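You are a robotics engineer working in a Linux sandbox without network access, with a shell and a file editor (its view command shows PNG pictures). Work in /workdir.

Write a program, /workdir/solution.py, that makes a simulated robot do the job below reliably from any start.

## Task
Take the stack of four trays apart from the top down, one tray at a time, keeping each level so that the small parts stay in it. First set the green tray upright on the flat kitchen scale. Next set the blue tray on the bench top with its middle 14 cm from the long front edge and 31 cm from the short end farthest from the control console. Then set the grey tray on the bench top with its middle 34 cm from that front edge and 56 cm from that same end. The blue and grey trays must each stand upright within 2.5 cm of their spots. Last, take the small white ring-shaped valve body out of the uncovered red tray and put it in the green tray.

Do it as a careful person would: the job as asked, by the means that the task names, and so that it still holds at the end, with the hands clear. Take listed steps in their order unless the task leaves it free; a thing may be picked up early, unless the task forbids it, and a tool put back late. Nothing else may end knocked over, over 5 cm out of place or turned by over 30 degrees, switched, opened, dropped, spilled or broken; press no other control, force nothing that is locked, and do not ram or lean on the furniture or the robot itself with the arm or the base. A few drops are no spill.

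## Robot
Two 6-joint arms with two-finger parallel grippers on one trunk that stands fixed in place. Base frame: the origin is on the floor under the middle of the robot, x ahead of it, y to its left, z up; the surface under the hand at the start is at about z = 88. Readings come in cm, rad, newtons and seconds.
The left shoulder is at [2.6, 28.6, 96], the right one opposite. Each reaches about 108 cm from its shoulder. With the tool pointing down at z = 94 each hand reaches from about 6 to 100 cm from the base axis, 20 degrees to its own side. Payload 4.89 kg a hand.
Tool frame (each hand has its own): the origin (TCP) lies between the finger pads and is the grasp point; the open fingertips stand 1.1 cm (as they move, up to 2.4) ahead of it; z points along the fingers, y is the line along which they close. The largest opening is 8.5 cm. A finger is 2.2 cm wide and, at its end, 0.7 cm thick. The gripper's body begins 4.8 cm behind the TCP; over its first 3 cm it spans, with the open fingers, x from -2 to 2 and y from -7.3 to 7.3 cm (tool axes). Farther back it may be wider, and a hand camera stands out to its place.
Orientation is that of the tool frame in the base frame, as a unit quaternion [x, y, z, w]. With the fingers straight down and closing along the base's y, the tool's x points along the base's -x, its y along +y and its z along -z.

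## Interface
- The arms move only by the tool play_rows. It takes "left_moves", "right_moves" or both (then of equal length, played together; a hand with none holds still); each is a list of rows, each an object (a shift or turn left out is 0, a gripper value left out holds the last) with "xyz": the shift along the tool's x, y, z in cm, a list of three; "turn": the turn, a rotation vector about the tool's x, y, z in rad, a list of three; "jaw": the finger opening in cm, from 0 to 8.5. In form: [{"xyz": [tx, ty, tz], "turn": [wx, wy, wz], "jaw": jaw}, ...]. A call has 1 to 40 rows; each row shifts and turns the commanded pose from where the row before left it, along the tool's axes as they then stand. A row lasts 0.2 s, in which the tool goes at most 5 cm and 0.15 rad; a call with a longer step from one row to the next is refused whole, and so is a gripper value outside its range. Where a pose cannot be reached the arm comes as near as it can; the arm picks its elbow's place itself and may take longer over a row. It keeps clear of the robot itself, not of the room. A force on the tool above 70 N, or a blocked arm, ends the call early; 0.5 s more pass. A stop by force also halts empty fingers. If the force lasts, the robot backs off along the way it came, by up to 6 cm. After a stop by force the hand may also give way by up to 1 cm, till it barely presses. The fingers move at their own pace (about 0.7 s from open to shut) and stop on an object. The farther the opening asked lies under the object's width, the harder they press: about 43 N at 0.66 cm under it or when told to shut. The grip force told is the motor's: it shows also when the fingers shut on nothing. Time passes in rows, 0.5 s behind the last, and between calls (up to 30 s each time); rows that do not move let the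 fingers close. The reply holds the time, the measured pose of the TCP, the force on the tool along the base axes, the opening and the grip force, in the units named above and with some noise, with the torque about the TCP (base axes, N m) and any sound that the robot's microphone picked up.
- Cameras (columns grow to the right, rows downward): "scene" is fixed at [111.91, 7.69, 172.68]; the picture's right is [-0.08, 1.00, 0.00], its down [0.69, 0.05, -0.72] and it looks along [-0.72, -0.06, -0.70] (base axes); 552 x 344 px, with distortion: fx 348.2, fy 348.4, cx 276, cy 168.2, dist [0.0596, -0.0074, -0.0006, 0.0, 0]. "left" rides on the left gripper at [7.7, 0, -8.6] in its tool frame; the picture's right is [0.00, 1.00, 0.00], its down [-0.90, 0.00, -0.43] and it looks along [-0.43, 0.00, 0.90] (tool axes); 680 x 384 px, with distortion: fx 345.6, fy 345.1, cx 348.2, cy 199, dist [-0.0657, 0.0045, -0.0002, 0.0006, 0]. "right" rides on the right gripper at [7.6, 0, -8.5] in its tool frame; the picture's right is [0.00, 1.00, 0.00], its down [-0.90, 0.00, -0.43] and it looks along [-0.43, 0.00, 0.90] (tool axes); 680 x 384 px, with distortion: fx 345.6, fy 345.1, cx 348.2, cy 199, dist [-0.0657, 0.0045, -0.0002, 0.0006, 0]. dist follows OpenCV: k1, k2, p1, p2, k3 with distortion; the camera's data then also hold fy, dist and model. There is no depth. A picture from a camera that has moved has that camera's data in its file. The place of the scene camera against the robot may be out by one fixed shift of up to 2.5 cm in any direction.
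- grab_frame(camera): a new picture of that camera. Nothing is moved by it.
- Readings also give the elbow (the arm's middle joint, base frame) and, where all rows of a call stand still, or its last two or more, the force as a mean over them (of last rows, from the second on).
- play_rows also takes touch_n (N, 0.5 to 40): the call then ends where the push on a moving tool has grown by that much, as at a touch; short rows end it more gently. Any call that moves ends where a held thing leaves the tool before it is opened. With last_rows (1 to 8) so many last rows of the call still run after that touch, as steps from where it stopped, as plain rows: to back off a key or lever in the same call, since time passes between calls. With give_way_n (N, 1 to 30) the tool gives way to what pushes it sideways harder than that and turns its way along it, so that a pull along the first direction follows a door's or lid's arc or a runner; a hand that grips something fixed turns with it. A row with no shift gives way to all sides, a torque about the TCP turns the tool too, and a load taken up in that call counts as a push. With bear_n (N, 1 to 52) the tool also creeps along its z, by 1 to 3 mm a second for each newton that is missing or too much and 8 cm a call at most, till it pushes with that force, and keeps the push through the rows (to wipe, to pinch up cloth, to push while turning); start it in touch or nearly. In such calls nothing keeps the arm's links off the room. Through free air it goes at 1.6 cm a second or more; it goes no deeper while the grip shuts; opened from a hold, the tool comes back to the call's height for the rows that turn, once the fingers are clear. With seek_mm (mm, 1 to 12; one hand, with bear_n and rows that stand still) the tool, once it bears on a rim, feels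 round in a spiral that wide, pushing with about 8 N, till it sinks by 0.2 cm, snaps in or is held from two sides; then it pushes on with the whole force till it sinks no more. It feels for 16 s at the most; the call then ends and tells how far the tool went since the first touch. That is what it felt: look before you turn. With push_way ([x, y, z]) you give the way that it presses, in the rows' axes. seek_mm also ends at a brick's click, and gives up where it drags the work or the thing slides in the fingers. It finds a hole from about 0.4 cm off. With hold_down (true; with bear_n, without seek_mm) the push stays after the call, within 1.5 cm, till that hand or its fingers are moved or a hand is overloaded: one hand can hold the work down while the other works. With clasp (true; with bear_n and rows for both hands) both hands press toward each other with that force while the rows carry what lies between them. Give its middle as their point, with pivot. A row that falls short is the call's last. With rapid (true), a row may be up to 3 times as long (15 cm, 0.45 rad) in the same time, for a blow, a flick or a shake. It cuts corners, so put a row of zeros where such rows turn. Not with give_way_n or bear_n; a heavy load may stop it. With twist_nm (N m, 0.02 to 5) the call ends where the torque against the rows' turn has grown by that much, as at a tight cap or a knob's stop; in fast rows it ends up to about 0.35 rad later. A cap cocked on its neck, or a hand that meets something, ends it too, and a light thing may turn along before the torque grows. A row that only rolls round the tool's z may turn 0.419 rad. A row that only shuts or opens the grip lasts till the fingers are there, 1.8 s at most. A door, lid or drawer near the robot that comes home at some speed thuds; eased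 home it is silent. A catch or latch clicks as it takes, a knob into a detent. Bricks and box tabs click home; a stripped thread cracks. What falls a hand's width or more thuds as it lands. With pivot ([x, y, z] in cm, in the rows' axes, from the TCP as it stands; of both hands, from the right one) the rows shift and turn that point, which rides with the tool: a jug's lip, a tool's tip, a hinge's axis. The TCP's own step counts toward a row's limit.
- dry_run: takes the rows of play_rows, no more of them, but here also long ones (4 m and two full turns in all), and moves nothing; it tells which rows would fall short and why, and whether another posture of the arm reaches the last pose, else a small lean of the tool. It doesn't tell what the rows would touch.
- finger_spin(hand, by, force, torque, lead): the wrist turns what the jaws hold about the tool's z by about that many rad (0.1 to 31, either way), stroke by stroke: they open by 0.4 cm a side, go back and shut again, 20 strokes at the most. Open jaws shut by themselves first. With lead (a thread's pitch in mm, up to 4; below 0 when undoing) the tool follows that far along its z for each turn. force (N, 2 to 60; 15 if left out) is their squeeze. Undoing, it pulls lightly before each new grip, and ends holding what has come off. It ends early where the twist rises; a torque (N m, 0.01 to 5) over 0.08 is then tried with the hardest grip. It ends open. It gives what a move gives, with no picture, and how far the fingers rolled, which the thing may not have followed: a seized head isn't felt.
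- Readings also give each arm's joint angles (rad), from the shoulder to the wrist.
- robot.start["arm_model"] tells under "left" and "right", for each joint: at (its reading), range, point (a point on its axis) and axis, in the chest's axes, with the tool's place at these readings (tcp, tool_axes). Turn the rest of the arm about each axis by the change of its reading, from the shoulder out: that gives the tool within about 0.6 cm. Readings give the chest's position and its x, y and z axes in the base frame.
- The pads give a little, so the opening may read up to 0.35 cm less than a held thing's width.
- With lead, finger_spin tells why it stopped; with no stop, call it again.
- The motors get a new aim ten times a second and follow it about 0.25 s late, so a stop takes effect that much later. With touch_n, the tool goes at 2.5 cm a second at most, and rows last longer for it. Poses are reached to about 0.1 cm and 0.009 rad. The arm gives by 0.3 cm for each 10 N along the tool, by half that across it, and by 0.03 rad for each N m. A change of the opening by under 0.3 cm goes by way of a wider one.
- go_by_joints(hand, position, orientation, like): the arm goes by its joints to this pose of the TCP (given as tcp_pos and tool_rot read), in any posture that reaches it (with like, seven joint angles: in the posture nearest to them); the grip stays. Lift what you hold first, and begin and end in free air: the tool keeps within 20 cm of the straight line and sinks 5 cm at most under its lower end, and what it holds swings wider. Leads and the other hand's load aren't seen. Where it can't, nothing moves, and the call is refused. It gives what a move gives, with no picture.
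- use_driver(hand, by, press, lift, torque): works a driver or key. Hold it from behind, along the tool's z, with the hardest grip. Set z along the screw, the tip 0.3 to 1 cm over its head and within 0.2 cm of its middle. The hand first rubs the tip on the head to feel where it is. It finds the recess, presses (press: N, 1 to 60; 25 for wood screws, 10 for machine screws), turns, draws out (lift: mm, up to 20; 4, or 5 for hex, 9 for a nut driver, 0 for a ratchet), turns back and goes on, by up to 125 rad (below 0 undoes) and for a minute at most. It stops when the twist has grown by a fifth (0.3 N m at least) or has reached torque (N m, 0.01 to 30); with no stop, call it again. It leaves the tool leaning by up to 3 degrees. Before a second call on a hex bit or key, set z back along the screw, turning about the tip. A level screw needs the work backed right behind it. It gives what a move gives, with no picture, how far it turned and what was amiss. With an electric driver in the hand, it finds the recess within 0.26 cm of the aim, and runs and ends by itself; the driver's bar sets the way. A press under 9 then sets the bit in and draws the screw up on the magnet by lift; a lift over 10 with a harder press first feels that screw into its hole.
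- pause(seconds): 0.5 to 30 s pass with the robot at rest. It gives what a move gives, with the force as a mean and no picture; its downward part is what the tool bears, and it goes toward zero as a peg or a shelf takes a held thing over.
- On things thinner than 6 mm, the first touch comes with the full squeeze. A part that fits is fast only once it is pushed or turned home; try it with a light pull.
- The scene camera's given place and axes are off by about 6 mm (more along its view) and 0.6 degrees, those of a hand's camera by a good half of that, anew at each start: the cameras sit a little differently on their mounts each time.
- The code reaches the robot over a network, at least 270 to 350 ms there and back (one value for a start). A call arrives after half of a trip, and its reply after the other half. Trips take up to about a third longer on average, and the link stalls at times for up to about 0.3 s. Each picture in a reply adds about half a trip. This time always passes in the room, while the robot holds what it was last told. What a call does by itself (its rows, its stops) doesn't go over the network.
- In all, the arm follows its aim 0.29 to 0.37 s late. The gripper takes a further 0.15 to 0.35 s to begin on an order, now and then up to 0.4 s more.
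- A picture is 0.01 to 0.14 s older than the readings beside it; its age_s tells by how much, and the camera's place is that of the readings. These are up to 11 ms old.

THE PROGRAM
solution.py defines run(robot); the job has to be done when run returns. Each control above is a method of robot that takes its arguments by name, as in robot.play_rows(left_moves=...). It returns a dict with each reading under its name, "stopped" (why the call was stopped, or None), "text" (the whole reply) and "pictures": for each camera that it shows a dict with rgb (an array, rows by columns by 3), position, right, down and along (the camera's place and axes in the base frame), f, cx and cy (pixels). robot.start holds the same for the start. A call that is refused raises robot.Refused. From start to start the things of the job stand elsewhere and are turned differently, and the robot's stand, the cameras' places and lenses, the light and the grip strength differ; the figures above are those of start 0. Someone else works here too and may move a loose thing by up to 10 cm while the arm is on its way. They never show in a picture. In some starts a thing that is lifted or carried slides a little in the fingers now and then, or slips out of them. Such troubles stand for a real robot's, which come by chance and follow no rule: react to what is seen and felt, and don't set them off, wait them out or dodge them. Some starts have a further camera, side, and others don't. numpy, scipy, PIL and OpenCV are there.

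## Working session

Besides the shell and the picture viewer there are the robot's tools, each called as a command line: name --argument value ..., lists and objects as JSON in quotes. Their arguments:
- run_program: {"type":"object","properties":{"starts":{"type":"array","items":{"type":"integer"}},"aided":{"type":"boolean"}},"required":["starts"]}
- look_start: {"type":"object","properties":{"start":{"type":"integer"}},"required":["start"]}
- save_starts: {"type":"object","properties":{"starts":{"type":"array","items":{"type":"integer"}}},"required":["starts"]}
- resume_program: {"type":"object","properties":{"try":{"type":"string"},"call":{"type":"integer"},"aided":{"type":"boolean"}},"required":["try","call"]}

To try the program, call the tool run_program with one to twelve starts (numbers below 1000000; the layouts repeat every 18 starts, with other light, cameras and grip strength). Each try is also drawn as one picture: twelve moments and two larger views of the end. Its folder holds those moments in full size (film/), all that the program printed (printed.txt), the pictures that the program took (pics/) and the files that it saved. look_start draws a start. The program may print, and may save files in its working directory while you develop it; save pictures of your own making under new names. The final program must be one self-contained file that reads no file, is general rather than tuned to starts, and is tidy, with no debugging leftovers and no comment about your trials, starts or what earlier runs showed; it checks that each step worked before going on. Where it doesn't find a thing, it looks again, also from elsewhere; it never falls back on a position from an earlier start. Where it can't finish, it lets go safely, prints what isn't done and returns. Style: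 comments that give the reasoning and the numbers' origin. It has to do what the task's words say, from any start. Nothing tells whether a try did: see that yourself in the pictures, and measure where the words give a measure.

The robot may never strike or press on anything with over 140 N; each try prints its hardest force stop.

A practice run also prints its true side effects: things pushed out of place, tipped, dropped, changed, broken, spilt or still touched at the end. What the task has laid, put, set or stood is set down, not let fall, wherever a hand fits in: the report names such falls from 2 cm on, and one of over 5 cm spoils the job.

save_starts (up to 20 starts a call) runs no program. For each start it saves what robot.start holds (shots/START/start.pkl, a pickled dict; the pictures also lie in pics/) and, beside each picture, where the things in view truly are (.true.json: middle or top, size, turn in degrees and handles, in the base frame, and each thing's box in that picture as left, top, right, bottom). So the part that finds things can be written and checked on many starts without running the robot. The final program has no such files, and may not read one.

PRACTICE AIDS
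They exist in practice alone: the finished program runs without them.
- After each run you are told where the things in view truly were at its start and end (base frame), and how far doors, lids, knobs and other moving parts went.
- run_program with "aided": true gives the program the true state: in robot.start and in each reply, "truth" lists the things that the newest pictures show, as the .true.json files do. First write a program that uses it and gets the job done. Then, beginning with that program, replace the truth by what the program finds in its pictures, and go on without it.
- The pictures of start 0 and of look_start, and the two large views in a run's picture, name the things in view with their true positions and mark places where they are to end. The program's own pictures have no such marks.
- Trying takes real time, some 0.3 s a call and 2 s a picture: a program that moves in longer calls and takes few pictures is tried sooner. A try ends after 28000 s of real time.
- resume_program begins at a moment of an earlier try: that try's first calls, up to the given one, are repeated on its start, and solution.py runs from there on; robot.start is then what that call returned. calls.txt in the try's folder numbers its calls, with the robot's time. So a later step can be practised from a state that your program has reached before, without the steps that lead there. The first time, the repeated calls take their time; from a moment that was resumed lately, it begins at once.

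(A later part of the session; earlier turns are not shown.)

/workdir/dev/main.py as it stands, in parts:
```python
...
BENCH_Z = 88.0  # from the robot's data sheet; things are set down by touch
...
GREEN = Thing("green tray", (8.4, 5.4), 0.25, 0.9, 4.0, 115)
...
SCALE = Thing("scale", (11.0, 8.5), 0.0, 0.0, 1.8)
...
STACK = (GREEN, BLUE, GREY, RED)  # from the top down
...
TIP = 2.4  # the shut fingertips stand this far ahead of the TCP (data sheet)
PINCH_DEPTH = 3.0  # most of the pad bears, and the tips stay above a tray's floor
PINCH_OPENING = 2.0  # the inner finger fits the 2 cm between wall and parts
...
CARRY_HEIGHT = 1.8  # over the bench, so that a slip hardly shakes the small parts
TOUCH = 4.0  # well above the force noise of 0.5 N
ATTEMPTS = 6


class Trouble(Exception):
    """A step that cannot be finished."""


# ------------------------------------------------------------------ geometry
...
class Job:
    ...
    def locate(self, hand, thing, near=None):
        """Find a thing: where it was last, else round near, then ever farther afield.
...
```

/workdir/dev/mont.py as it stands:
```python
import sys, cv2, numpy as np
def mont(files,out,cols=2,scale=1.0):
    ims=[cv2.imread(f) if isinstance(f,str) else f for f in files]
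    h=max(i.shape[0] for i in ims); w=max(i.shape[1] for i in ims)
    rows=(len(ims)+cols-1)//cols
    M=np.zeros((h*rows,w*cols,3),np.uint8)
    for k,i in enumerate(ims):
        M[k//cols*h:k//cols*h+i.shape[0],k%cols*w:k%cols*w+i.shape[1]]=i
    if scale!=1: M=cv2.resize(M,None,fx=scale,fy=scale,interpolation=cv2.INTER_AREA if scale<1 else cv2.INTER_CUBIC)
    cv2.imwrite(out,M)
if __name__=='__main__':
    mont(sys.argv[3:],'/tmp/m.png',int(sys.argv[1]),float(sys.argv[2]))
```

```bash
cd /workdir && sed -n 420,900p dev/main.py
```

```text
    """The middles of the patches in a mask that are shaped like the valve body."""
    mask = ndimage.binary_fill_holes(ndimage.binary_closing(mask, iterations=2))
    disc = cv2.getStructuringElement(cv2.MORPH_ELLIPSE, (round(1.5 / step) | 1,) * 2)
    labels, count = ndimage.label(ndimage.binary_opening(mask, disc))  # cuts off lines that touch it
    blobs = []
    for label in range(1, count + 1):
        cells = np.argwhere(labels == label)
        short, long = sorted(cv2.minAreaRect(cells.astype(np.float32))[1])
        # It is 2.6 cm across, and looks longer from the side or with its shadow.
        if short * step > 1.7 and long * step < 4.6:
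            blobs.append(points[labels == label].mean(axis=0))
    return blobs


def valves_in_tray(view, tray, pose):
    """Colourless round patches within a coloured tray, at the valve's half height."""
    step = 0.08
    points = grid(pose.raised(TRAY_FLOOR + VALVE.height / 2 - tray.height), tray.half, step)
    colourless = view.sample(view.colour(tray.hue), points) < 0.5
    return round_blobs(colourless & view.shows(points), points, step)


def loose_valves(view, near, radius):
    """Round patches with crisp edges at the height of near, the nearest first.

    White hardly differs from the bench, but the bench's mottle and shadows are
    soft: they change the light by less than 35 % per cm.
    """
    step = 0.08
    points = grid(level(near), (radius, radius), step)
    slope = ndimage.gaussian_gradient_magnitude(view.sample(view.light, points), 1.0) / step
    return sorted(round_blobs((slope > 0.35) & view.shows(points), points, step), key=lambda p: gap(p, near))


# -------------------------------------------------------------------- motion

FINGERS_DOWN = np.diag([-1.0, 1.0, -1.0])  # the tool's axes, from the data sheet
CAMERA_IN_TOOL = np.array([7.7, 0.0, -8.6])
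CAMERA_LEAN = 0.445  # the camera looks this far off the tool's z: asin(0.43)
# From the arm's model: it is stretched with the wrist 87 cm or more from its foot.
WRIST_IN_TOOL, WRIST_REACH = (0.0, 0.0, -24.2), 84.0


def tool_at(point, yaw=0.0, lean=0.0):
    """A tool pose with the fingers down, or leaning so that the camera looks down."""
    return Pose(np.array(point, float), Rotation.from_euler("ZY", [yaw, lean]).as_matrix() @ FINGERS_DOWN)


def looking_at(point, distance, yaw, lean):
    """The tool pose that has point in the middle of the hand camera's picture."""
    tool = tool_at(point, yaw, lean)
    sight = np.array([-np.sin(CAMERA_LEAN), 0.0, np.cos(CAMERA_LEAN)])
    return Pose(tool.at(-CAMERA_IN_TOOL - distance * sight), tool.R)


def tool_angles(tool):
    """Yaw, lean and roll. Moving in these never winds the wrist through a half turn."""
    return Rotation.from_matrix(tool.R @ FINGERS_DOWN).as_euler("ZYX")


def underside(opening):
    """Points on the lowest surface of the gripper and its camera, in the tool frame.

    From the data sheet: the fingers thicken to the links, which spread to 7.3 cm.
    The space between the fingers counts too, for they sweep it.
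    """
    y = np.linspace(-7.3, 7.3, 59)
    z = np.interp(np.abs(y), [opening / 2 + 1.1, opening / 2 + 2.3, 7.3], [TIP, -2.6, -4.8])
    half_width = np.where(z > -2.6, 1.1, 2.0)
    gripper = [np.column_stack([side * half_width, y, z]) for side in (-1, 0, 1)]
    return np.vstack([*gripper, CAMERA_IN_TOOL + list(product((-2.5, 0, 2.5), (-2.5, 0, 2.5), (1.6,)))])


class Hand:
    def __init__(self, robot, side):
        self.robot, self.side = robot, side
        self.sign = 1 if side == "left" else -1
        self.reading = robot.start
        self.aim = self.tool  # the commanded pose, to which rows are relative
        self.mount_error = np.zeros(6)
        self.load = None  # the thing between the fingers
        self.foot = np.add(robot.start["chest position"], robot.start["arm_model"][side]["point"][0])

    @property
    def tool(self):
        return Pose(np.array(self.reading[f"{self.side}_tcp_pos"], float),
                    Rotation.from_quat(self.reading[f"{self.side}_tool_rot"]).as_matrix())

    @property
    def opening(self):
        return self.reading[f"{self.side}_width"]

    def _play(self, rows, **options):
        try:
            self.reading = self.robot.play_rows(**{f"{self.side}_moves": rows}, **options)
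        except self.robot.Refused as refusal:
            raise Trouble(f"the {self.side} arm refused a move ({refusal})") from refusal
        return self.reading["stopped"]

    def _follow(self, poses, jaw=None, **options):
        """Play one row per pose; True if the robot stopped on the way."""
        rows = []
        for pose in poses:
            step = self.aim.inverse() @ pose
            rows.append({"xyz": step.p.tolist(), "turn": Rotation.from_matrix(step.R).as_rotvec().tolist()})
            self.aim = pose
        if jaw is not None:
            rows[0]["jaw"] = jaw
        stopped = any(self._play(rows[i:i + 40], **options) for i in range(0, len(rows), 40))
        if stopped:
            self.aim = self.tool
        return stopped

    def move(self, *waypoints, speed=3.0, jaw=None):
        """Go through the waypoints at a mean speed in cm a row; True on arrival.

        Easing in and out keeps loose parts from sliding. Its peak is 1.5 times
        the mean, which stays within a row's limits of 5 cm and 0.15 rad.
        """
        knots = np.array([np.r_[w.p, tool_angles(w)] for w in (self.aim, *waypoints)])
        legs = np.diff(knots, axis=0)
        lengths = np.maximum(np.linalg.norm(legs[:, :3], axis=1) / speed, np.abs(legs[:, 3:]).sum(axis=1) / 0.095)
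        times = np.r_[0, np.cumsum(lengths + 1e-6)]
        t = np.linspace(0, 1, int(times[-1]) + 3)[1:]
        t = np.r_[3 * t ** 2 - 2 * t ** 3, 1] * times[-1]  # the last row lets the arm settle
        states = np.column_stack([np.interp(t, times, column) for column in knots.T])
        poses = [Pose(s[:3], Rotation.from_euler("ZYX", s[3:]).as_matrix() @ FINGERS_DOWN) for s in states]
        if self._follow(poses, jaw):
            return False
        miss = self.tool.inverse() @ self.aim
        if np.linalg.norm(miss.p) > 0.4 or Rotation.from_matrix(miss.R).magnitude() > 0.03:
            goal, self.aim = self.aim, self.tool
            if np.linalg.norm(miss.p) > 2.0 or Rotation.from_matrix(miss.R).magnitude() > 0.1:
                return False
            return not self._follow([goal, goal])
        return True

    def feel(self, distance, step=0.3):
        """Advance along the fingers until they or their load touch; True if so."""
        count = int(np.ceil(distance / step))
        return self._follow([self.aim @ level([0, 0, distance * (i + 1) / count]) for i in range(count)],
                            touch_n=TOUCH)

    def jaw(self, opening):
        self._play([{"jaw": opening}])

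    def within_reach(self, tool, pivot):
        """The tool pose, swung about pivot till the wrist is near enough to the arm's foot."""
        axis = np.cross(pivot - self.foot, UP)
        axis /= np.linalg.norm(axis)
        for angle in np.arange(0, 0.8, 0.04):
            swung = level(pivot).nudged(np.r_[0, 0, 0, angle * axis]) @ level(-pivot) @ tool
            if np.linalg.norm(swung.at(WRIST_IN_TOOL) - self.foot) < WRIST_REACH:
                break
        return swung

    def travel(self, tool):
        """Move the empty hand: rise first, cross at the greater height, then sink."""
        top = max(self.aim.p[2], tool.p[2])
        above = [pose.raised(top - pose.p[2]) for pose in (self.aim, tool)]
        return self.move(*(self.within_reach(pose, pose.p) for pose in above), tool, jaw=8.5)

    def aim_camera(self, point, distance, yaw=0.0, lean=CAMERA_LEAN):
        """Centre the picture on a point; by default from as nearly above as the arm can."""
        return self.travel(self.within_reach(looking_at(point, distance, yaw, lean), point))

    def park(self):
        """Before its own shoulder, clear of the bench's things and the other arm."""
        if not self.travel(tool_at([38, 42 * self.sign, BENCH_Z + 38])):
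            raise Trouble(f"the {self.side} hand could not get out of the way")

    def look(self):
        picture = self.robot.grab_frame(camera=self.side)["pictures"][self.side]
        view = View(picture, self.mount_error)
        # The fingers and their links, from the data sheet with 0.3 cm to spare;
        # the tips draw back from 2.4 to 1.1 cm as they open.
        inner, tip = self.opening / 2 - 0.3, TIP + 0.3 - 0.018 * self.opening ** 2
        finger = (1.4, ((inner, tip), (inner + 1.4, tip), (inner, -4.0), (inner + 2.6, -4.0)))
        link = (2.0, ((inner, -2.6), (inner + 2.6, -2.6), (inner, -4.8), (7.3, -4.8)))
        for (half_width, profile), sign in product((finger, link), (-1, 1)):
            view.hide(self.tool.at([(x, sign * y, z) for x in (-half_width, half_width) for y, z in profile]))
        return view


# ----------------------------------------------------------------------- job

class Job:
    def __init__(self, robot):
        self.left, self.right = Hand(robot, "left"), Hand(robot, "right")
        self.where = {}  # the latest known pose of each thing
        self.corner = None  # the bench's corner, x across the bench and y along it
        self.taken_from = None  # where the present load stood
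        self.doubted = []  # places where a last look did not show what was expected

    def take_turn(self, hand):
        """The hands share the space over the stack, so the other one leaves it."""
        other = self.right if hand is self.left else self.left
        if other.aim.p[1] * other.sign < 40 or other.aim.p[0] > 40:
            other.park()

    # Looking

    def view_for(self, hand, thing):
        view = hand.look()
        if thing is SCALE:  # the green tray may cover most of it
            view.hide(box(GREEN, self.where[GREEN], 0.3))
        return view

    def locate(self, hand, thing, near=None):
        """Find a thing: where it was last, else round near, then ever farther afield.

        The answer always comes from a view centred on the thing.
        """
        if thing in self.where:
            near = self.where[thing].p
            if self.confirm(hand, thing, near):
                return self.where[thing]
        rests = [0.0]
        if thing in STACK:  # it may stand on the scale, or on any tray that was under it
            rests += [SCALE.height, *np.cumsum([tray.height for tray in STACK[:STACK.index(thing):-1]])]
        heights = sorted((BENCH_Z + rest + thing.height for rest in rests), key=lambda z: abs(z - near[2]))
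        for place in self.lookouts(hand, near):
            if not hand.aim_camera(place, 48):
                continue
            view = self.view_for(hand, thing)
            for z in heights:
                pose = find_thing(view, thing, np.r_[place[:2], z], 26)
                if pose is not None and self.confirm(hand, thing, pose.p):
                    return self.where[thing]
        raise Trouble(f"the {thing.name} was not found")

    @staticmethod
    def lookouts(hand, near):
        """Places on the bench to look down on, covering the hand's reach, nearest first.

        They stop short of the tall machines at the back and at the console's end.
        """
        places = [np.array([x, y * hand.sign, BENCH_Z]) for x in (42, 55, 68) for y in (-10, 10, 30, 48)]
        first = np.r_[np.clip(near[:2], [35, -48], [68, 48]), BENCH_Z]
        return [first] + sorted(places, key=lambda place: gap(place, near))

    def confirm(self, hand, thing, near, distance=32, yaw=0.0):
        """Look down on near, and note the thing's pose if it is about there."""
        for _ in range(3):
            if not hand.aim_camera(near, distance, yaw):
                return False
            view = self.view_for(hand, thing)
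            pose = find_thing(view, thing, near, 12)
            if pose is None:
                return thing is SCALE and thing in self.where and shows_outline(view, thing, self.where[thing])
            if gap(pose.p, near) < 3:
                self.note(thing, pose)
                return True
            near = pose.p
        return False

    def still_there(self, hand, thing):
        """A last look, past the fingers and their load: is the thing where it was seen?"""
        pose = self.where[thing]
        if any(gap(pose.p, place) < 0.5 for place in self.doubted):
            return True  # doubted before, and found here again in a free view
        view = hand.look()
        if hand.load is not None:
            view.hide(box(hand.load, self.where[hand.load], 0.3))
        there = shows_display(view, pose) if thing is SCALE else shows_outline(view, thing, pose)
        if not there:
            self.doubted.append(pose.p)
        return there

    def note(self, thing, pose):
        """Record a pose. A tray on the stack also tells where those under it are."""
        self.where[thing] = pose
        if thing in STACK:
            under = STACK[STACK.index(thing) + 1:]
            foot = pose.p[2] - thing.height
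            if abs(foot - BENCH_Z - sum(tray.height for tray in under)) < 1.5 and pose.tilt < 0.07:
                for tray in under:
                    # The grey tray lies crosswise to the others.
                    turn = np.pi / 2 * ((tray is GREY) != (thing is GREY))
                    self.where[tray] = level([*pose.p[:2], foot], pose.yaw + turn)
                    foot -= tray.height

    def calibrate(self, hand):
        """Measure how the hand's camera sits, from three views of the top tray.

        Its given place can be a centimetre out: too much for the narrow pinch.
        """
        self.take_turn(hand)
        for _ in range(ATTEMPTS):
            top = self.locate(hand, GREEN, np.array([45, 0, BENCH_Z + sum(t.height for t in STACK)])).p
            sightings = []
            for distance, yaw, lean in ((22, 0.0, CAMERA_LEAN), (26, -1.2, 0.0), (26, 1.2, 0.0)):
                if hand.aim_camera(top, distance, yaw, lean):
                    view = hand.look()
                    sightings.append((view, find_thing(view, GREEN, top, 5)))
            if len(sightings) == 3 and all(pose is not None for _, pose in sightings):
                error = mount_correction(sightings, GREEN)
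                if error is not None:
                    hand.mount_error = error
                    return
        raise Trouble(f"the {hand.side} camera could not be calibrated")

    def measure_edge(self, hand, stands):
        """The edge on which two views agree, from (tool pose, search frame) pairs.

        A line at another height would shift between the views.
        """
        found = []
        for tool, around in stands:
            edge = find_bench_edge(hand.look(), around) if hand.travel(tool) else None
            if edge is None:
                continue
            for other in found:
                if abs(other.local(edge.p)[0]) < 0.5 and abs(wrap(edge.yaw - other.yaw)) < 0.025:
                    return level((edge.p + other.p) / 2, other.yaw + wrap(edge.yaw - other.yaw) / 2)
            found.append(edge)
        raise Trouble("an edge of the bench was not found")

    def survey_bench(self):
        """Find the corner between the front edge and the end far from the console.

        The console is built onto the bench's left part, as seen from its front,
        so that end is the right-hand one. The camera stands outside each edge,
        beginning with the likeliest stands.
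        """
        hand, z = self.right, BENCH_Z + 38
        self.take_turn(hand)
        front = self.measure_edge(hand, [
            (tool_at([x, y, z]), level([x + 5, y - 5, BENCH_Z], np.pi))
            for x, y in ((29, -28), (23, -24), (35, -26), (26, -14), (42, -20), (20, -32))])
        across = wrap(front.yaw + np.pi)
        stands = []
        for y in (-76, -86, -66, -94, -56, -46):
            x = front.p[0] + 22 - (y - front.p[1]) * np.tan(across)
            below = np.array([x, y, BENCH_Z])
            stands.append((hand.within_reach(looking_at(below, 49, 0.0, CAMERA_LEAN), below),
                           level([x, y + 15, BENCH_Z], across - np.pi / 2)))
        end = self.measure_edge(hand, stands)
        if abs(wrap(end.yaw + np.pi / 2 - across)) > 0.05:
            raise Trouble("the bench's edges were not found square to each other")
        self.corner = level(front.at([0, front.local(end.p)[1], 0]), across)

    # Carrying

    def obstacles(self, thing):
        return [(other, pose) for other, pose in self.where.items() if other not in (thing, VALVE)]

    def room(self, thing, tool, opening):
        """How far, up to 0.8 cm, the gripper at this pose stays from all but the thing."""
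        room = 0.8
        for other, pose in self.obstacles(thing):
            local = pose.local(tool.at(underside(opening)))
            free = np.maximum((np.abs(local[:, :2]) - other.outer).max(axis=1), local[:, 2])
            if thing is VALVE and other in STACK:  # the fingers may reach into a tray
                free = np.maximum(free, (other.half - np.abs(local[:, :2])).min(axis=1))
            room = min(room, free.min())
        return room

    def track(self, thing, start, goal):
        """Level poses from start to goal, about 1 cm apart."""
        corners = [start.p, goal.p]
        if thing is GREEN:
            # It passes the scale's side, not its front, so it cannot fall on the tare key.
            scale = self.where[SCALE]
            beside = SCALE.half[1] + GREEN.outer[1] + 1
            near, far = sorted((scale.local(p) for p in corners), key=np.linalg.norm)
            if abs(near[1]) < beside < abs(far[1]):
                corners.insert(1, scale.at([near[0], np.sign(far[1]) * beside, 0]))
        marks = np.r_[0, np.cumsum([gap(a, b) + 1e-6 for a, b in zip(corners, corners[1:])])]
        turn = wrap(goal.yaw - start.yaw)
        return [level([np.interp(t * marks[-1], marks, column) for column in np.transpose(corners)],
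                      start.yaw + t * turn) for t in np.linspace(0, 1, int(marks[-1] + 15 * abs(turn)) + 2)]

    def route(self, hand, grip, goal):
        """Tool poses that carry the load to over goal, as low as the things below allow."""
        thing, start, margin = hand.load, self.where[hand.load], 2.5
        poses = self.track(thing, start, goal)
        tops = np.full(len(poses), BENCH_Z + CARRY_HEIGHT + thing.height)
        tops[0] = max(tops[0], start.p[2] + CARRY_HEIGHT)
        for i, pose in enumerate(poses):
            points = (pose @ grip).at(underside(hand.opening))
            for other, other_pose in self.obstacles(thing):
                over = (np.abs(other_pose.local(points)[:, :2]) < other.outer + margin).all(axis=1)
                hanging = list(pose.p[2] - points[over, 2])  # below the load's top
                if overlap(thing, pose, other, other_pose, margin):
                    hanging.append(thing.height)
                if hanging:
                    tops[i] = max(tops[i], other_pose.p[2] + CLEARANCE + max(hanging))
        # Steps in height become ramps of 2 to 1, on the free side of each step.
        index = np.arange(len(poses))
        tops = (tops - 2.0 * np.abs(index[:, None] - index)).max(axis=1)
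        return [pose.raised(top - pose.p[2]) @ grip for pose, top in zip(poses, tops)]

    @staticmethod
    def holds(hand, thing):
        """Whether the opening fits the thing; empty jaws shut to under 0.1 cm."""
        low, high = (1.8, 3.3) if thing is VALVE else (0.12, 0.6)
        return low < hand.opening < high

    def grasp(self, hand, thing, pose, tool, opening):
        """Come in along the fingers by touch and shut them; True if they hold the thing."""
        approach = 5.0
        self.where[thing] = self.taken_from = pose
        if not hand.move(tool @ level([0, 0, -approach]), jaw=opening):
            return False
        if thing is not VALVE and not self.still_there(hand, thing):  # the fingers hide the valve body
            return False
        hand.feel(approach, step=0.5)
        # A stop more than 1 cm short is a finger standing on something.
        if np.linalg.norm(hand.tool.p - tool.p) < 1.0:
            hand.jaw(0.0)
            if self.holds(hand, thing):
                hand.load = thing
                return True
        self.release(hand, opening)
        return False

    @staticmethod
    def release(hand, opening):
        hand.jaw(opening)
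        hand.load = None
        hand.move(hand.aim @ level([0, 0, -7.0]), speed=1.5)

    def carry(self, hand, goal):
        """Bring the load to just over goal; False if it got lost."""
        thing = hand.load
        grip = self.where[thing].inverse() @ hand.aim
        route = self.route(hand, grip, goal)
        # The lift is a call of its own, so that the grip is checked before the trip.
        for leg, speed in ((route[:1], 0.8), (route[1:], 2.0)):
            arrived = hand.move(*leg, speed=speed)
            self.where[thing] = hand.aim @ grip.inverse()
            if not arrived:
                hand.jaw(0.0)  # a stop halts the fingers, so they may not have shut yet
            if not self.holds(hand, thing):
                hand.load = None
                self.where[thing] = self.resting(thing, self.where[thing].p, self.where)
                hand.move(hand.aim.raised(8))
                return False
            if not arrived:
                raise Trouble(f"the arm was stopped while it carried the {thing.name}")
        return True

    def resting(self, thing, point, supports):
        """The pose of a thing at point, standing on the highest of supports there or on the bench."""
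        tops = [self.where[other].p[2] for other in supports
                if other is not thing and overlap(thing, level(point), other, self.where[other], -1.0)]
        return level([*point[:2], max([BENCH_Z, *tops]) + thing.height])

    def set_down(self, hand, goal):
        """Lower the load until it stands, 1.5 cm beyond its place at the most."""
        thing = hand.load
        hand.feel(self.where[thing].p[2] - goal.p[2] + 1.5)
        self.release(hand, hand.opening + 1.5)
        self.where[thing] = goal

    def deliver(self, hand, goal, target=None):
        """Carry the load to goal and set it down there.

        If the target that it goes onto has been moved meanwhile, the load goes
        back to where it came from, for it hides too much to search past it.
        """
        if not self.carry(hand, goal):
            return
        if target is not None and not self.still_there(hand, target):
            goal = self.taken_from
            if not self.carry(hand, goal):
                return
        self.set_down(hand, goal)

    # Trays

    def goal_of(self, tray):
        """The pose at which a tray is to stand, turned as little as will do."""
        yaw = self.where[tray].yaw
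        if tray is GREEN:
            scale = self.where[SCALE]
            return level(scale.at([PAN_X, 0, 0]) + tray.height * UP, yaw + wrap(scale.yaw - yaw, np.pi))
        spot = self.corner.at([*SPOTS[tray], tray.height])
        yaw += wrap(self.corner.yaw - yaw, np.pi / 2)
        # Square to the bench; crosswise or a little off if another thing is in the way.
```

```bash
cd /workdir && sed -n 900,1050p dev/main.py; cat dev/wrap.py; cat dev/sumlog.py; ls runs
```

```text
        # Square to the bench; crosswise or a little off if another thing is in the way.
        shifts = [(0, 0)] + [(1.2 * np.cos(a), 1.2 * np.sin(a)) for a in np.arange(8) * np.pi / 4]
        for shift, turn in product(shifts, (0, np.pi / 2)):
            goal = level(spot + [*shift, 0], yaw + turn)
            if not any(overlap(tray, goal, other, pose, 0.5) for other, pose in self.obstacles(tray)):
                return goal
        raise Trouble(f"the spot for the {tray.name} is taken")

    def in_place(self, tray):
        pose = self.where[tray]
        foot = pose.p[2] - tray.height
        if tray is GREEN:
            x, y, _ = self.where[SCALE].local(pose.p)
            placed = abs(x - PAN_X) < 0.9 and abs(y) < 1.8 and abs(foot - self.where[SCALE].p[2]) < 0.8
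        else:
            off = gap(pose.p, self.corner.at([*SPOTS[tray], 0]))
            placed = off < SPOT_TOLERANCE - MEASURING_ERROR and abs(foot - BENCH_Z) < 1.0
        return placed and pose.tilt < 0.06

    def pinch(self, hand, tray, pose, goal):
        """The tool pose on a plain wall: where there is room, on the one nearer the arm's foot."""
        def merit(grip):
            room = min(self.room(tray, p @ grip, PINCH_OPENING) for p in (pose, goal))
            # Of the two ways round, the one that winds the wrist less is better. The
            # bias settles a tie with the camera on the side away from the machines.
            winding = max(abs(tool_angles(p @ grip)[0] - 0.35) for p in (pose, goal))
            return room if winding < 2.4 else -np.inf, -round(gap(goal.at(grip.p), hand.foot), 1), -winding

        grips = [tool_at([wall * (tray.half[0] + tray.wall / 2), 0, TIP - PINCH_DEPTH], turn)
                 for wall, turn in product((-1, 1), (-np.pi / 2, np.pi / 2))]
        return pose @ max(grips, key=merit)

    def place_tray(self, hand, tray):
        self.take_turn(hand)
        for attempt in range(ATTEMPTS + 1):
            pose = self.locate(hand, tray)
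            if tray is GREEN:
                self.locate(hand, SCALE, np.array([65, 38, BENCH_Z + SCALE.height]))
            if self.in_place(tray):
                return
            if pose.tilt > 0.6:
                raise Trouble(f"the {tray.name} has tipped over")
            # A last look from close by, in case the tray was moved meanwhile.
            yaw = tool_angles(self.pinch(hand, tray, pose, self.goal_of(tray)))[0]
            if attempt == ATTEMPTS or not self.confirm(hand, tray, pose.p, 22, yaw):
                continue
            pose, goal = self.where[tray], self.goal_of(tray)
            if pose.tilt < 0.06:  # within the error of the fit
                pose = level(pose.p, pose.yaw)
            if self.grasp(hand, tray, pose, self.pinch(hand, tray, pose, goal), PINCH_OPENING):
                self.deliver(hand, goal, SCALE if tray is GREEN else None)
        raise Trouble(f"the {tray.name} did not come to stand in its place")

    # Valve body

    def valve_in(self, hand, tray):
        """The middle of the valve body if it lies in this tray, else None."""
        pose = self.locate(hand, tray)
        found = valves_in_tray(hand.look(), tray, pose)
        return found[0] if found else None

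    def valves_near(self, hand, near, radius):
        view = hand.look()
        for tray in STACK:
            view.hide(box(tray, self.where[tray], 0.1))
        view.hide(box(PANEL, self.where[SCALE] @ level(DISPLAY_MIDDLE), 0.3))  # the key is round too
        return loose_valves(view, near, radius)

    def find_valve(self, hand):
        """The middle of the valve body, from close by: in the red tray, or where it fell."""
        middle = self.valve_in(hand, RED)
        if middle is not None and hand.aim_camera(middle, 22):
            return next(iter(valves_in_tray(hand.look(), RED, self.where[RED])), None)
        lost_at = self.where.get(VALVE, self.where[RED]).p
        for place in self.lookouts(hand, lost_at):
            if not hand.aim_camera(place, 42):
                continue
            for spot in self.valves_near(hand, place + VALVE.height / 2 * UP, 18)[:3]:
                spot = self.resting(VALVE, spot, [SCALE]).p - VALVE.height / 2 * UP
                # Only what lies at the assumed height keeps its place between two views.
                seen = [self.valves_near(hand, spot, 6) if hand.aim_camera(spot, 28, 0.0, lean) else []
                        for lean in (0.0, CAMERA_LEAN)]
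                if all(seen) and gap(seen[0][0], seen[1][0]) < 1.0:
                    return seen[1][0]
        raise Trouble("the valve body was not found")

    def move_valve(self):
        hand = self.left
        self.take_turn(hand)
        for attempt in range(ATTEMPTS + 1):
            if self.valve_in(hand, GREEN) is not None:
                return
            middle = self.find_valve(hand) if attempt < ATTEMPTS else None
            if middle is None:
                continue
            # The fingertips stay 0.3 cm above what the valve body stands on.
            tools = [tool_at(middle + (TIP + 0.3 - VALVE.height / 2) * UP, np.radians(yaw))
                     for yaw in (0, -30, 30, -60, 60, 90)]
            tool = max(tools, key=lambda tool: self.room(VALVE, tool, VALVE_OPENING))
            yaw = tool_angles(tool)[0]
            goal = level(self.where[GREEN].p + (TRAY_FLOOR + VALVE.height - GREEN.height) * UP, yaw)
            if self.grasp(hand, VALVE, level(middle + VALVE.height / 2 * UP, yaw), tool, VALVE_OPENING):
                self.deliver(hand, goal, GREEN)
        raise Trouble("the valve body did not get into the green tray")

    # Beginning and end

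    def prepare(self):
        self.calibrate(self.right)
        self.survey_bench()
        self.calibrate(self.left)

    def clear(self, hand):
        """Put back what the hand still holds, or else lower it where it is; then park."""
        if hand.load is not None:
            try:
                self.deliver(hand, self.taken_from)
            except Trouble:
                self.set_down(hand, level([*self.where[hand.load].p[:2], BENCH_Z + hand.load.height]))
        hand.park()


def run(robot):
    job = Job(robot)
    steps = [("the green tray onto the scale", lambda: job.place_tray(job.left, GREEN)),
             ("the blue tray to its spot", lambda: job.place_tray(job.right, BLUE)),
             ("the grey tray to its spot", lambda: job.place_tray(job.right, GREY)),
             ("the valve body into the green tray", job.move_valve)]
    # A step that is done already only looks, so a second round checks that all
    # still holds, and mends what has been moved since.
    steps += [(f"the last check of {name}", step) for name, step in (steps[i] for i in (1, 2, 0, 3))]
    try:
        job.prepare()
        while steps:
            steps[0][1]()
            steps.pop(0)
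        print("Done: the three trays stand in their places and the valve body is in the green tray.")
    except Trouble as trouble:
        print(f"Stopped, because {trouble}. Not done: {'; '.join(name for name, _ in steps[:4])}.")
    for hand in sorted((job.left, job.right), key=lambda hand: hand.load is None):
        try:
            job.clear(hand)
        except Trouble as trouble:
            print(f"At the end, {trouble}.")


# ===== dev wrapper =====
import pickle as _pk, traceback as _tb, time as _tm
np.set_printoptions(precision=2, suppress=True, linewidth=200)
def _log(*a):
    with open('log.txt', 'a') as f: print(*a, file=f)
_N = {'green tray': 'passed tray', 'blue tray': 'housing tray', 'grey tray': 'sample tray', 'red tray': 'scrap tray', 'scale': 'kitchen scale', 'valve body': 'valve body'}
_S = {'truth': None, 'n': 0, 'pic': None}
def _true(name):
    t = _S['truth']
    if t is None: return []
    return [x for x in (t if isinstance(t, list) else t['things']) if x['name'] == name]
class _Robot:
    def __init__(s, r): s.r = r; s.start = r.start; s.Refused = r.Refused
    def __getattr__(s, k): return getattr(s.r, k)
    def grab_frame(s, camera):
        o = s.r.grab_frame(camera=camera); _S['truth'] = o.get('truth'); _S['pic'] = o['pictures'][camera]; return o
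    def play_rows(s, **k):
        o = s.r.play_rows(**k); h = 'left' if 'left_moves' in k else 'right'
        _S['truth'] = o.get('truth')
        _log(f"  {o['clock']:6.1f} {h} {len(k[h+'_moves'])} rows {'T' if 'touch_n' in k else ''} at", o[h+'_tcp_pos'], 'w', o[h+'_width'], 'F', o[h+'_contact_force'], (o['stopped'] or '')[:60], *[l[:160] for l in o['text'].split('\n') if 'out of reach' in l or 'sound' in l or 'heard' in l])
        return o
_look = Hand.look
def _look2(self, *a, **k):
    v = _look(self, *a, **k); _S['n'] += 1
    _pk.dump(dict(pic=_S['pic'], truth=_S['truth'], mount=self.mount_error, free=v.free.astype(bool), tool=(self.tool.p, self.tool.R), opening=self.opening), open(f"v{_S['n']:02d}.pkl", 'wb'))
    _log('  LOOK', _S['n'], self.side); return v
Hand.look = _look2
_fit = fit_pose
def fit_pose(view, thing, rough, sides=3):
    p, s = _fit(view, thing, rough, sides); t = _true(_N[thing.name]); e = ''
    if t: e = 'ERR %s' % (p.p - np.r_[t[0]['centre'][:2], t[0]['foot_top_z'][1]])
    _log('  FIT', _S['n'], thing.name, p.p, 'yaw %.1f tilt %.1f sup %.2f' % (np.degrees(p.yaw), np.degrees(p.tilt), s), e); return p, s
def _spy(name):
    f = globals()[name]
    def g(*a, **k):
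        r = f(*a, **k); _log('  ' + name.upper(), _S['n'], (r.p, round(np.degrees(r.yaw), 2)) if isinstance(r, Pose) else r); return r
    globals()[name] = g
for _n in ('mount_correction', 'find_bench_edge', 'valves_in_tray', 'loose_valves', 'shows_display'):
    if _n in globals(): _spy(_n)
def _spym(name):
    f = getattr(Job, name)
    def g(self, *a, **k):
        _log(name.upper(), *[getattr(x, 'name', getattr(x, 'side', '')) for x in a]); r = f(self, *a, **k)
        if name == 'survey_bench':
            _log('CORNER', self.corner.p, round(np.degrees(self.corner.yaw), 2), [np.array(t['top'][:2]) - [22, 96] for t in _true('bench top')])
        if isinstance(r, (bool, np.bool_)): _log('  ->', name, r)
        return r
    setattr(Job, name, g)
for _n in ('calibrate', 'survey_bench', 'place_tray', 'move_valve', 'grasp', 'carry', 'set_down', 'in_place', 'still_there', 'deliver'): _spym(_n)
_run = run
def run(robot):
    try: _run(_Robot(robot))
    except Exception:
        _log(_tb.format_exc()); print(_tb.format_exc()[-400:])
import sys,re,glob,numpy as np
for d in sys.argv[1:]:
    L=open(d+'/log.txt').read().split('\n')
    sup={}; err=[]; cal=0
    for l in L:
        if 'CALIBRATE' in l: cal=1
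        if 'PLACE_TRAY' in l: cal=0
        m=re.search(r'FIT (\d+) (\w+).*tilt ([\d.]+) sup ([\d.]+)( ERR \[(.*)\])?',l)
        if m:
            n=int(m[1]); s=float(m[4])
            if n not in sup or s>sup[n][0]: sup[n]=(s,m[2],float(m[3]),np.array(m[6].split(),float) if m[6] and not cal else np.zeros(3),cal)
    low=[(n,v[1],v[0]) for n,v in sup.items() if v[0]<0.8]
    good=[v for v in sup.values() if v[0]>=0.65 and not v[4]]
    e=np.abs([v[3] for v in good]).max(axis=0) if good else None
    c=[l for l in L if l.startswith('CORNER')]
    print(d[5:],'looks',sum('LOOK' in l for l in L),'low',low,'maxerr',e,'maxtilt',max([v[2] for v in good] or [0]),c[0][7:].replace('array','') if c else '', 'grasps',sum('GRASP' in l for l in L))
    for l in L:
        if re.search('reach|sound|heard|(grasp|carry|still_there) False|None|Trace',l): print('    ',l[:230])
002_start4
003_start4
004_start4
005_start0
005_start1
005_start2
005_start3
005_start5
005_start6
006_start10
006_start11
006_start12
006_start13
006_start14
006_start15
006_start16
006_start17
006_start7
006_start8
006_start9
007_start0
008_start0
008_start11
009_start11
010_start0
010_start11
011_start19
011_start20
011_start21
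011_start22
011_start23
011_start24
011_start25
011_start26
011_start27
012_start28
012_start29
012_start30
013_start31
013_start32
013_start33
014_start31
014_start32
014_start33
```

```bash
cd /workdir && python3 dev/sumlog.py runs/014_* 2>&1 | cut -c1-200 | head -150
```

```text
014_start31 looks 55 low [] maxerr [0.18 0.23 0.3 ] maxtilt 1.4 [ 33.49 -56.02  88.  ] 0.38 [([ 33., -56.])] grasps 6
       -> carry False
       -> carry False
       -> carry False
       -> carry False
014_start32 looks 64 low [] maxerr [0.12 0.24 0.23] maxtilt 2.0 [ 33.25 -66.17  88.  ] 0.25 [([ 33., -66.])] grasps 8
       -> carry False
       -> still_there False
       -> carry False
       -> carry False
       -> carry False
014_start33 looks 55 low [] maxerr [0.23 0.12 0.61] maxtilt 4.7 [ 38.48 -61.07  88.  ] 0.25 [([ 38., -61.])] grasps 6
       -> carry False
       -> carry False
       -> carry False
       -> carry False
```

```bash
cd /workdir && grep -n -B14 -A8 "still_there False" runs/014_start32/log.txt | cut -c1-220
```

```text
102-  FIT 23 green tray [60.28 18.47 92.04] yaw 31.6 tilt 0.7 sup 0.95 ERR [-0.02 -0.13  0.04]
103-  -> still_there True
104-   149.5 left 10 rows T at [67.66, 23.02, 91.19] w 2.05 F [-0.5, -0.8, -0.2] 
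105-   151.1 left 1 rows  at [67.66, 23.02, 91.19] w 0.28 F [-0.1, 0.5, -0.2] 
106-  -> grasp True
107-DELIVER left  scale
108-CARRY left 
109-   156.8 left 23 rows  at [67.69, 23.04, 107.17] w 0.28 F [-1.4, 0.0, -1.6] 
110-   161.7 left 20 rows  at [81.11, 40.58, 95.25] w 0.28 F [0.5, 0.0, -1.1] 
111-   163.1 left 2 rows  at [80.81, 40.75, 95.5] w 0.28 F [-0.1, 0.4, -1.4] 
112-  -> carry True
113-STILL_THERE left scale
114-  LOOK 24 left
115-  SHOWS_DISPLAY 24 False
116:  -> still_there False
117-CARRY left 
118-   165.7 left 5 rows  at [80.78, 40.75, 97.4] w 0.28 F [-0.1, -0.3, -1.3] 
119-   170.9 left 21 rows  at [67.55, 23.02, 107.35] w 0.28 F [1.2, -0.1, -0.3] 
120-  -> carry True
121-SET_DOWN left 
122-   179.9 left 40 rows T at [67.5, 23.01, 95.34] w 0.28 F [0.7, -0.5, -1.4] 
123-   184.0 left 19 rows T at [67.47, 23.03, 91.21] w 0.28 F [-0.1, -0.1, 1.7] stopped in row 16 (left hand): the force on the tool changed
124-   185.6 left 1 rows  at [67.47, 23.03, 91.21] w 1.79 F [0.2, -0.4, -0.3] 
```

```bash
cd /workdir && sed -n 75,150p runs/014_start32/log.txt | cut -c1-220; python3 dev/vw.py 1 1.5 014_start32:24; cat dev/vw.py
```

```text
CARRY left 
   111.9 left 6 rows  at [38.5, 1.78, 107.31] w 0.29 F [-0.1, 0.3, -1.3] 
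   116.3 left 13 rows  at [54.46, 16.49, 107.43] w 1.41 F [0.0, -0.9, -0.3] 
  FAULT drop green tray 0.32
   117.9 left 3 rows  at [54.56, 16.58, 111.92] w 1.41 F [0.1, -0.1, -0.2] 
   119.5 left 1 rows  at [54.57, 16.58, 111.91] w 0.0 F [0.4, 0.1, 1.0] 
   121.5 left 5 rows  at [54.56, 16.56, 119.82] w 0.0 F [-0.1, 0.1, 0.1] 
  -> carry False
   127.6 left 26 rows  at [65.54, 16.94, 113.01] w 8.49 F [0.3, 0.8, 0.4] 
  LOOK 19 left
  FIT 19 green tray [60.28 18.52 91.81] yaw 31.6 tilt 0.4 sup 1.00 ERR [-0.02 -0.08 -0.19]
   130.3 left 3 rows  at [63.59, 18.39, 112.83] w 8.49 F [-0.3, -0.1, -0.2] 
  LOOK 20 left
  FIT 20 green tray [60.3  18.55 91.85] yaw 31.6 tilt 0.1 sup 1.00 ERR [-0.   -0.05 -0.15]
   134.6 left 11 rows  at [71.78, 40.76, 110.49] w 8.49 F [0.3, 0.8, 0.5] 
  LOOK 21 left
  FIT 21 scale [70.01 40.71 89.61] yaw 0.2 tilt 0.7 sup 1.00 ERR [ 0.01 -0.09 -0.19]
  SHOWS_DISPLAY 21 True
IN_PLACE green tray
  -> in_place False
   142.3 left 28 rows  at [58.76, 21.25, 102.68] w 8.49 F [0.6, -0.5, 0.6] 
  LOOK 22 left
  FIT 22 green tray [60.31 18.6  91.89] yaw 31.5 tilt 0.6 sup 1.00 ERR [ 0.01 -0.   -0.11]
GRASP left green tray   
   145.8 left 7 rows  at [67.69, 22.92, 96.2] w 2.05 F [0.0, -0.4, 0.0] 
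STILL_THERE left green tray
  LOOK 23 left
  FIT 23 green tray [60.28 18.47 92.04] yaw 31.6 tilt 0.7 sup 0.95 ERR [-0.02 -0.13  0.04]
  -> still_there True
   149.5 left 10 rows T at [67.66, 23.02, 91.19] w 2.05 F [-0.5, -0.8, -0.2] 
   151.1 left 1 rows  at [67.66, 23.02, 91.19] w 0.28 F [-0.1, 0.5, -0.2] 
  -> grasp True
DELIVER left  scale
CARRY left 
   156.8 left 23 rows  at [67.69, 23.04, 107.17] w 0.28 F [-1.4, 0.0, -1.6] 
   161.7 left 20 rows  at [81.11, 40.58, 95.25] w 0.28 F [0.5, 0.0, -1.1] 
   163.1 left 2 rows  at [80.81, 40.75, 95.5] w 0.28 F [-0.1, 0.4, -1.4] 
  -> carry True
STILL_THERE left scale
  LOOK 24 left
  SHOWS_DISPLAY 24 False
  -> still_there False
CARRY left 
   165.7 left 5 rows  at [80.78, 40.75, 97.4] w 0.28 F [-0.1, -0.3, -1.3] 
   170.9 left 21 rows  at [67.55, 23.02, 107.35] w 0.28 F [1.2, -0.1, -0.3] 
  -> carry True
SET_DOWN left 
   179.9 left 40 rows T at [67.5, 23.01, 95.34] w 0.28 F [0.7, -0.5, -1.4] 
   184.0 left 19 rows T at [67.47, 23.03, 91.21] w 0.28 F [-0.1, -0.1, 1.7] stopped in row 16 (left hand): the force on the tool changed
   185.6 left 1 rows  at [67.47, 23.03, 91.21] w 1.79 F [0.2, -0.4, -0.3] 
   188.0 left 7 rows  at [67.55, 23.1, 98.24] w 1.79 F [0.4, 0.2, 1.0] 
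   195.8 left 34 rows  at [63.55, 18.55, 112.81] w 8.52 F [0.3, -0.1, 0.4] 
  LOOK 25 left
  FIT 25 green tray [60.24 18.57 91.82] yaw 31.8 tilt 0.3 sup 1.00 ERR [ 0.04 -0.03 -0.18]
   200.0 left 11 rows  at [71.58, 40.76, 110.66] w 8.52 F [0.1, -0.4, -0.1] 
  LOOK 26 left
  FIT 26 scale [70.05 40.75 89.6 ] yaw 0.2 tilt 0.5 sup 0.99 ERR [ 0.05 -0.05 -0.2 ]
  SHOWS_DISPLAY 26 True
IN_PLACE green tray
  -> in_place False
   207.7 left 28 rows  at [58.57, 21.36, 102.67] w 8.52 F [-0.2, 0.2, -0.4] 
  LOOK 27 left
  FIT 27 green tray [60.23 18.62 91.85] yaw 31.8 tilt 0.4 sup 1.00 ERR [ 0.03  0.02 -0.15]
GRASP left green tray   
   211.2 left 7 rows  at [67.4, 23.09, 96.16] w 2.0 F [-0.3, -0.1, 0.3] 
STILL_THERE left green tray
  LOOK 28 left
  FIT 28 green tray [60.22 18.46 92.2 ] yaw 31.8 tilt 2.0 sup 0.95 ERR [ 0.02 -0.14  0.2 ]
  -> still_there True
   215.0 left 10 rows T at [67.48, 23.11, 91.17] w 2.0 F [-0.2, 0.2, 0.4] 
   216.8 left 1 rows  at [67.49, 23.11, 91.17] w 0.27 F [0.1, 0.2, 0.2] 
  -> grasp True
DELIVER left  scale
CARRY left 
   222.4 left 23 rows  at [67.52, 23.04, 107.17] w 0.27 F [0.2, -0.4, -0.7] 
   227.4 left 20 rows  at [80.96, 40.85, 95.45] w 0.27 F [-0.6, 0.8, -1.1] 
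import sys,pickle,numpy as np,cv2
sys.path.insert(0,'/workdir/dev')
from main import *
import mont
np.set_printoptions(precision=2,suppress=True,linewidth=200)
def load(run,n):
    d=pickle.load(open(f'/workdir/runs/{run}/v{n:02d}.pkl','rb'))
    v=View(d['pic'],d['mount']); v.free=d['free'].astype(np.float32); v.d=d
    t=d['truth']; v.truth=t if isinstance(t,list) or t is None else t['things']
    v.tool=Pose(*d['tool'])
    return v
def img(v,mask=True):
    im=cv2.cvtColor(np.asarray(v.d['pic']['rgb'],np.uint8),cv2.COLOR_RGB2BGR).copy()
    if mask:
        c,_=cv2.findContours((v.free<0.5).astype(np.uint8),cv2.RETR_LIST,cv2.CHAIN_APPROX_SIMPLE); cv2.drawContours(im,c,-1,(0,255,255),1)
    return im
def draw(im,v,pose,half,col=(0,0,255)):
    p=v.camera.project(pose.at([(-half[0],-half[1],0),(half[0],-half[1],0),(half[0],half[1],0),(-half[0],half[1],0)]))
    cv2.polylines(im,[(p*16).astype(np.int32)],True,col,1,cv2.LINE_AA,4)
def show(ims,cols=2,scale=1): mont.mont(ims,'/tmp/m.png',cols,scale)
if __name__=='__main__':
    ims=[]
    for a in sys.argv[3:]:
        r,ns=a.split(':')
        for n in ns.split(','):
            im=img(load(r,int(n))); cv2.putText(im,f'{r}:{n}',(5,15),0,0.5,(0,0,255),1); ims.append(im)
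    show(ims,int(sys.argv[1]),float(sys.argv[2]))
```

View /tmp/m.png

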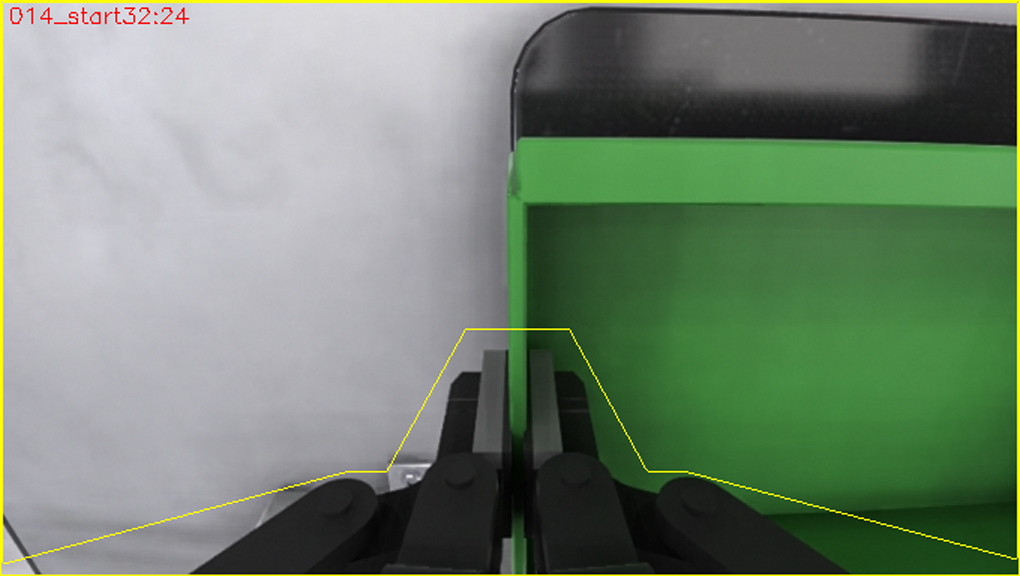

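```bash
cd /workdir && python3 - <<'E'
s=open('dev/main.py').read()
s=s.replace('''PINCH_DEPTH = 3.0''','''PINCH_DEPTH = 3.0''')
s=s.replace('''TOUCH = 4.0  # well above the force noise of 0.5 N
ATTEMPTS = 6
''','''TOUCH = 4.0  # well above the force noise of 0.5 N
ATTEMPTS = 6

# Where a search begins, at the height of the thing's top: straight ahead for the
# stack, on the console's side for the scale. Nothing is grasped or set down by these.
LOOK_FOR_STACK = np.array([45, 0, BENCH_Z + sum(tray.height for tray in STACK)])
LOOK_FOR_SCALE = np.array([65, 38, BENCH_Z + SCALE.height])
''')
s=s.replace('''top = self.locate(hand, GREEN, np.array([45, 0, BENCH_Z + sum(t.height for t in STACK)])).p''','''top = self.locate(hand, GREEN, LOOK_FOR_STACK).p''')
s=s.replace('''self.locate(hand, SCALE, np.array([65, 38, BENCH_Z + SCALE.height]))''','''self.locate(hand, SCALE, LOOK_FOR_SCALE)''')
open('dev/main.py','w').write(s)
E
python3 -m pyflakes dev/main.py; awk 'length>115' dev/main.py; cp dev/main.py solution.py; python3 -c "import solution"
```

```text
        strength = rises[:, None] * (view.sample(paint, across + half_step) - view.sample(paint, across - half_step))
python3.13: No module named pyflakes
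```

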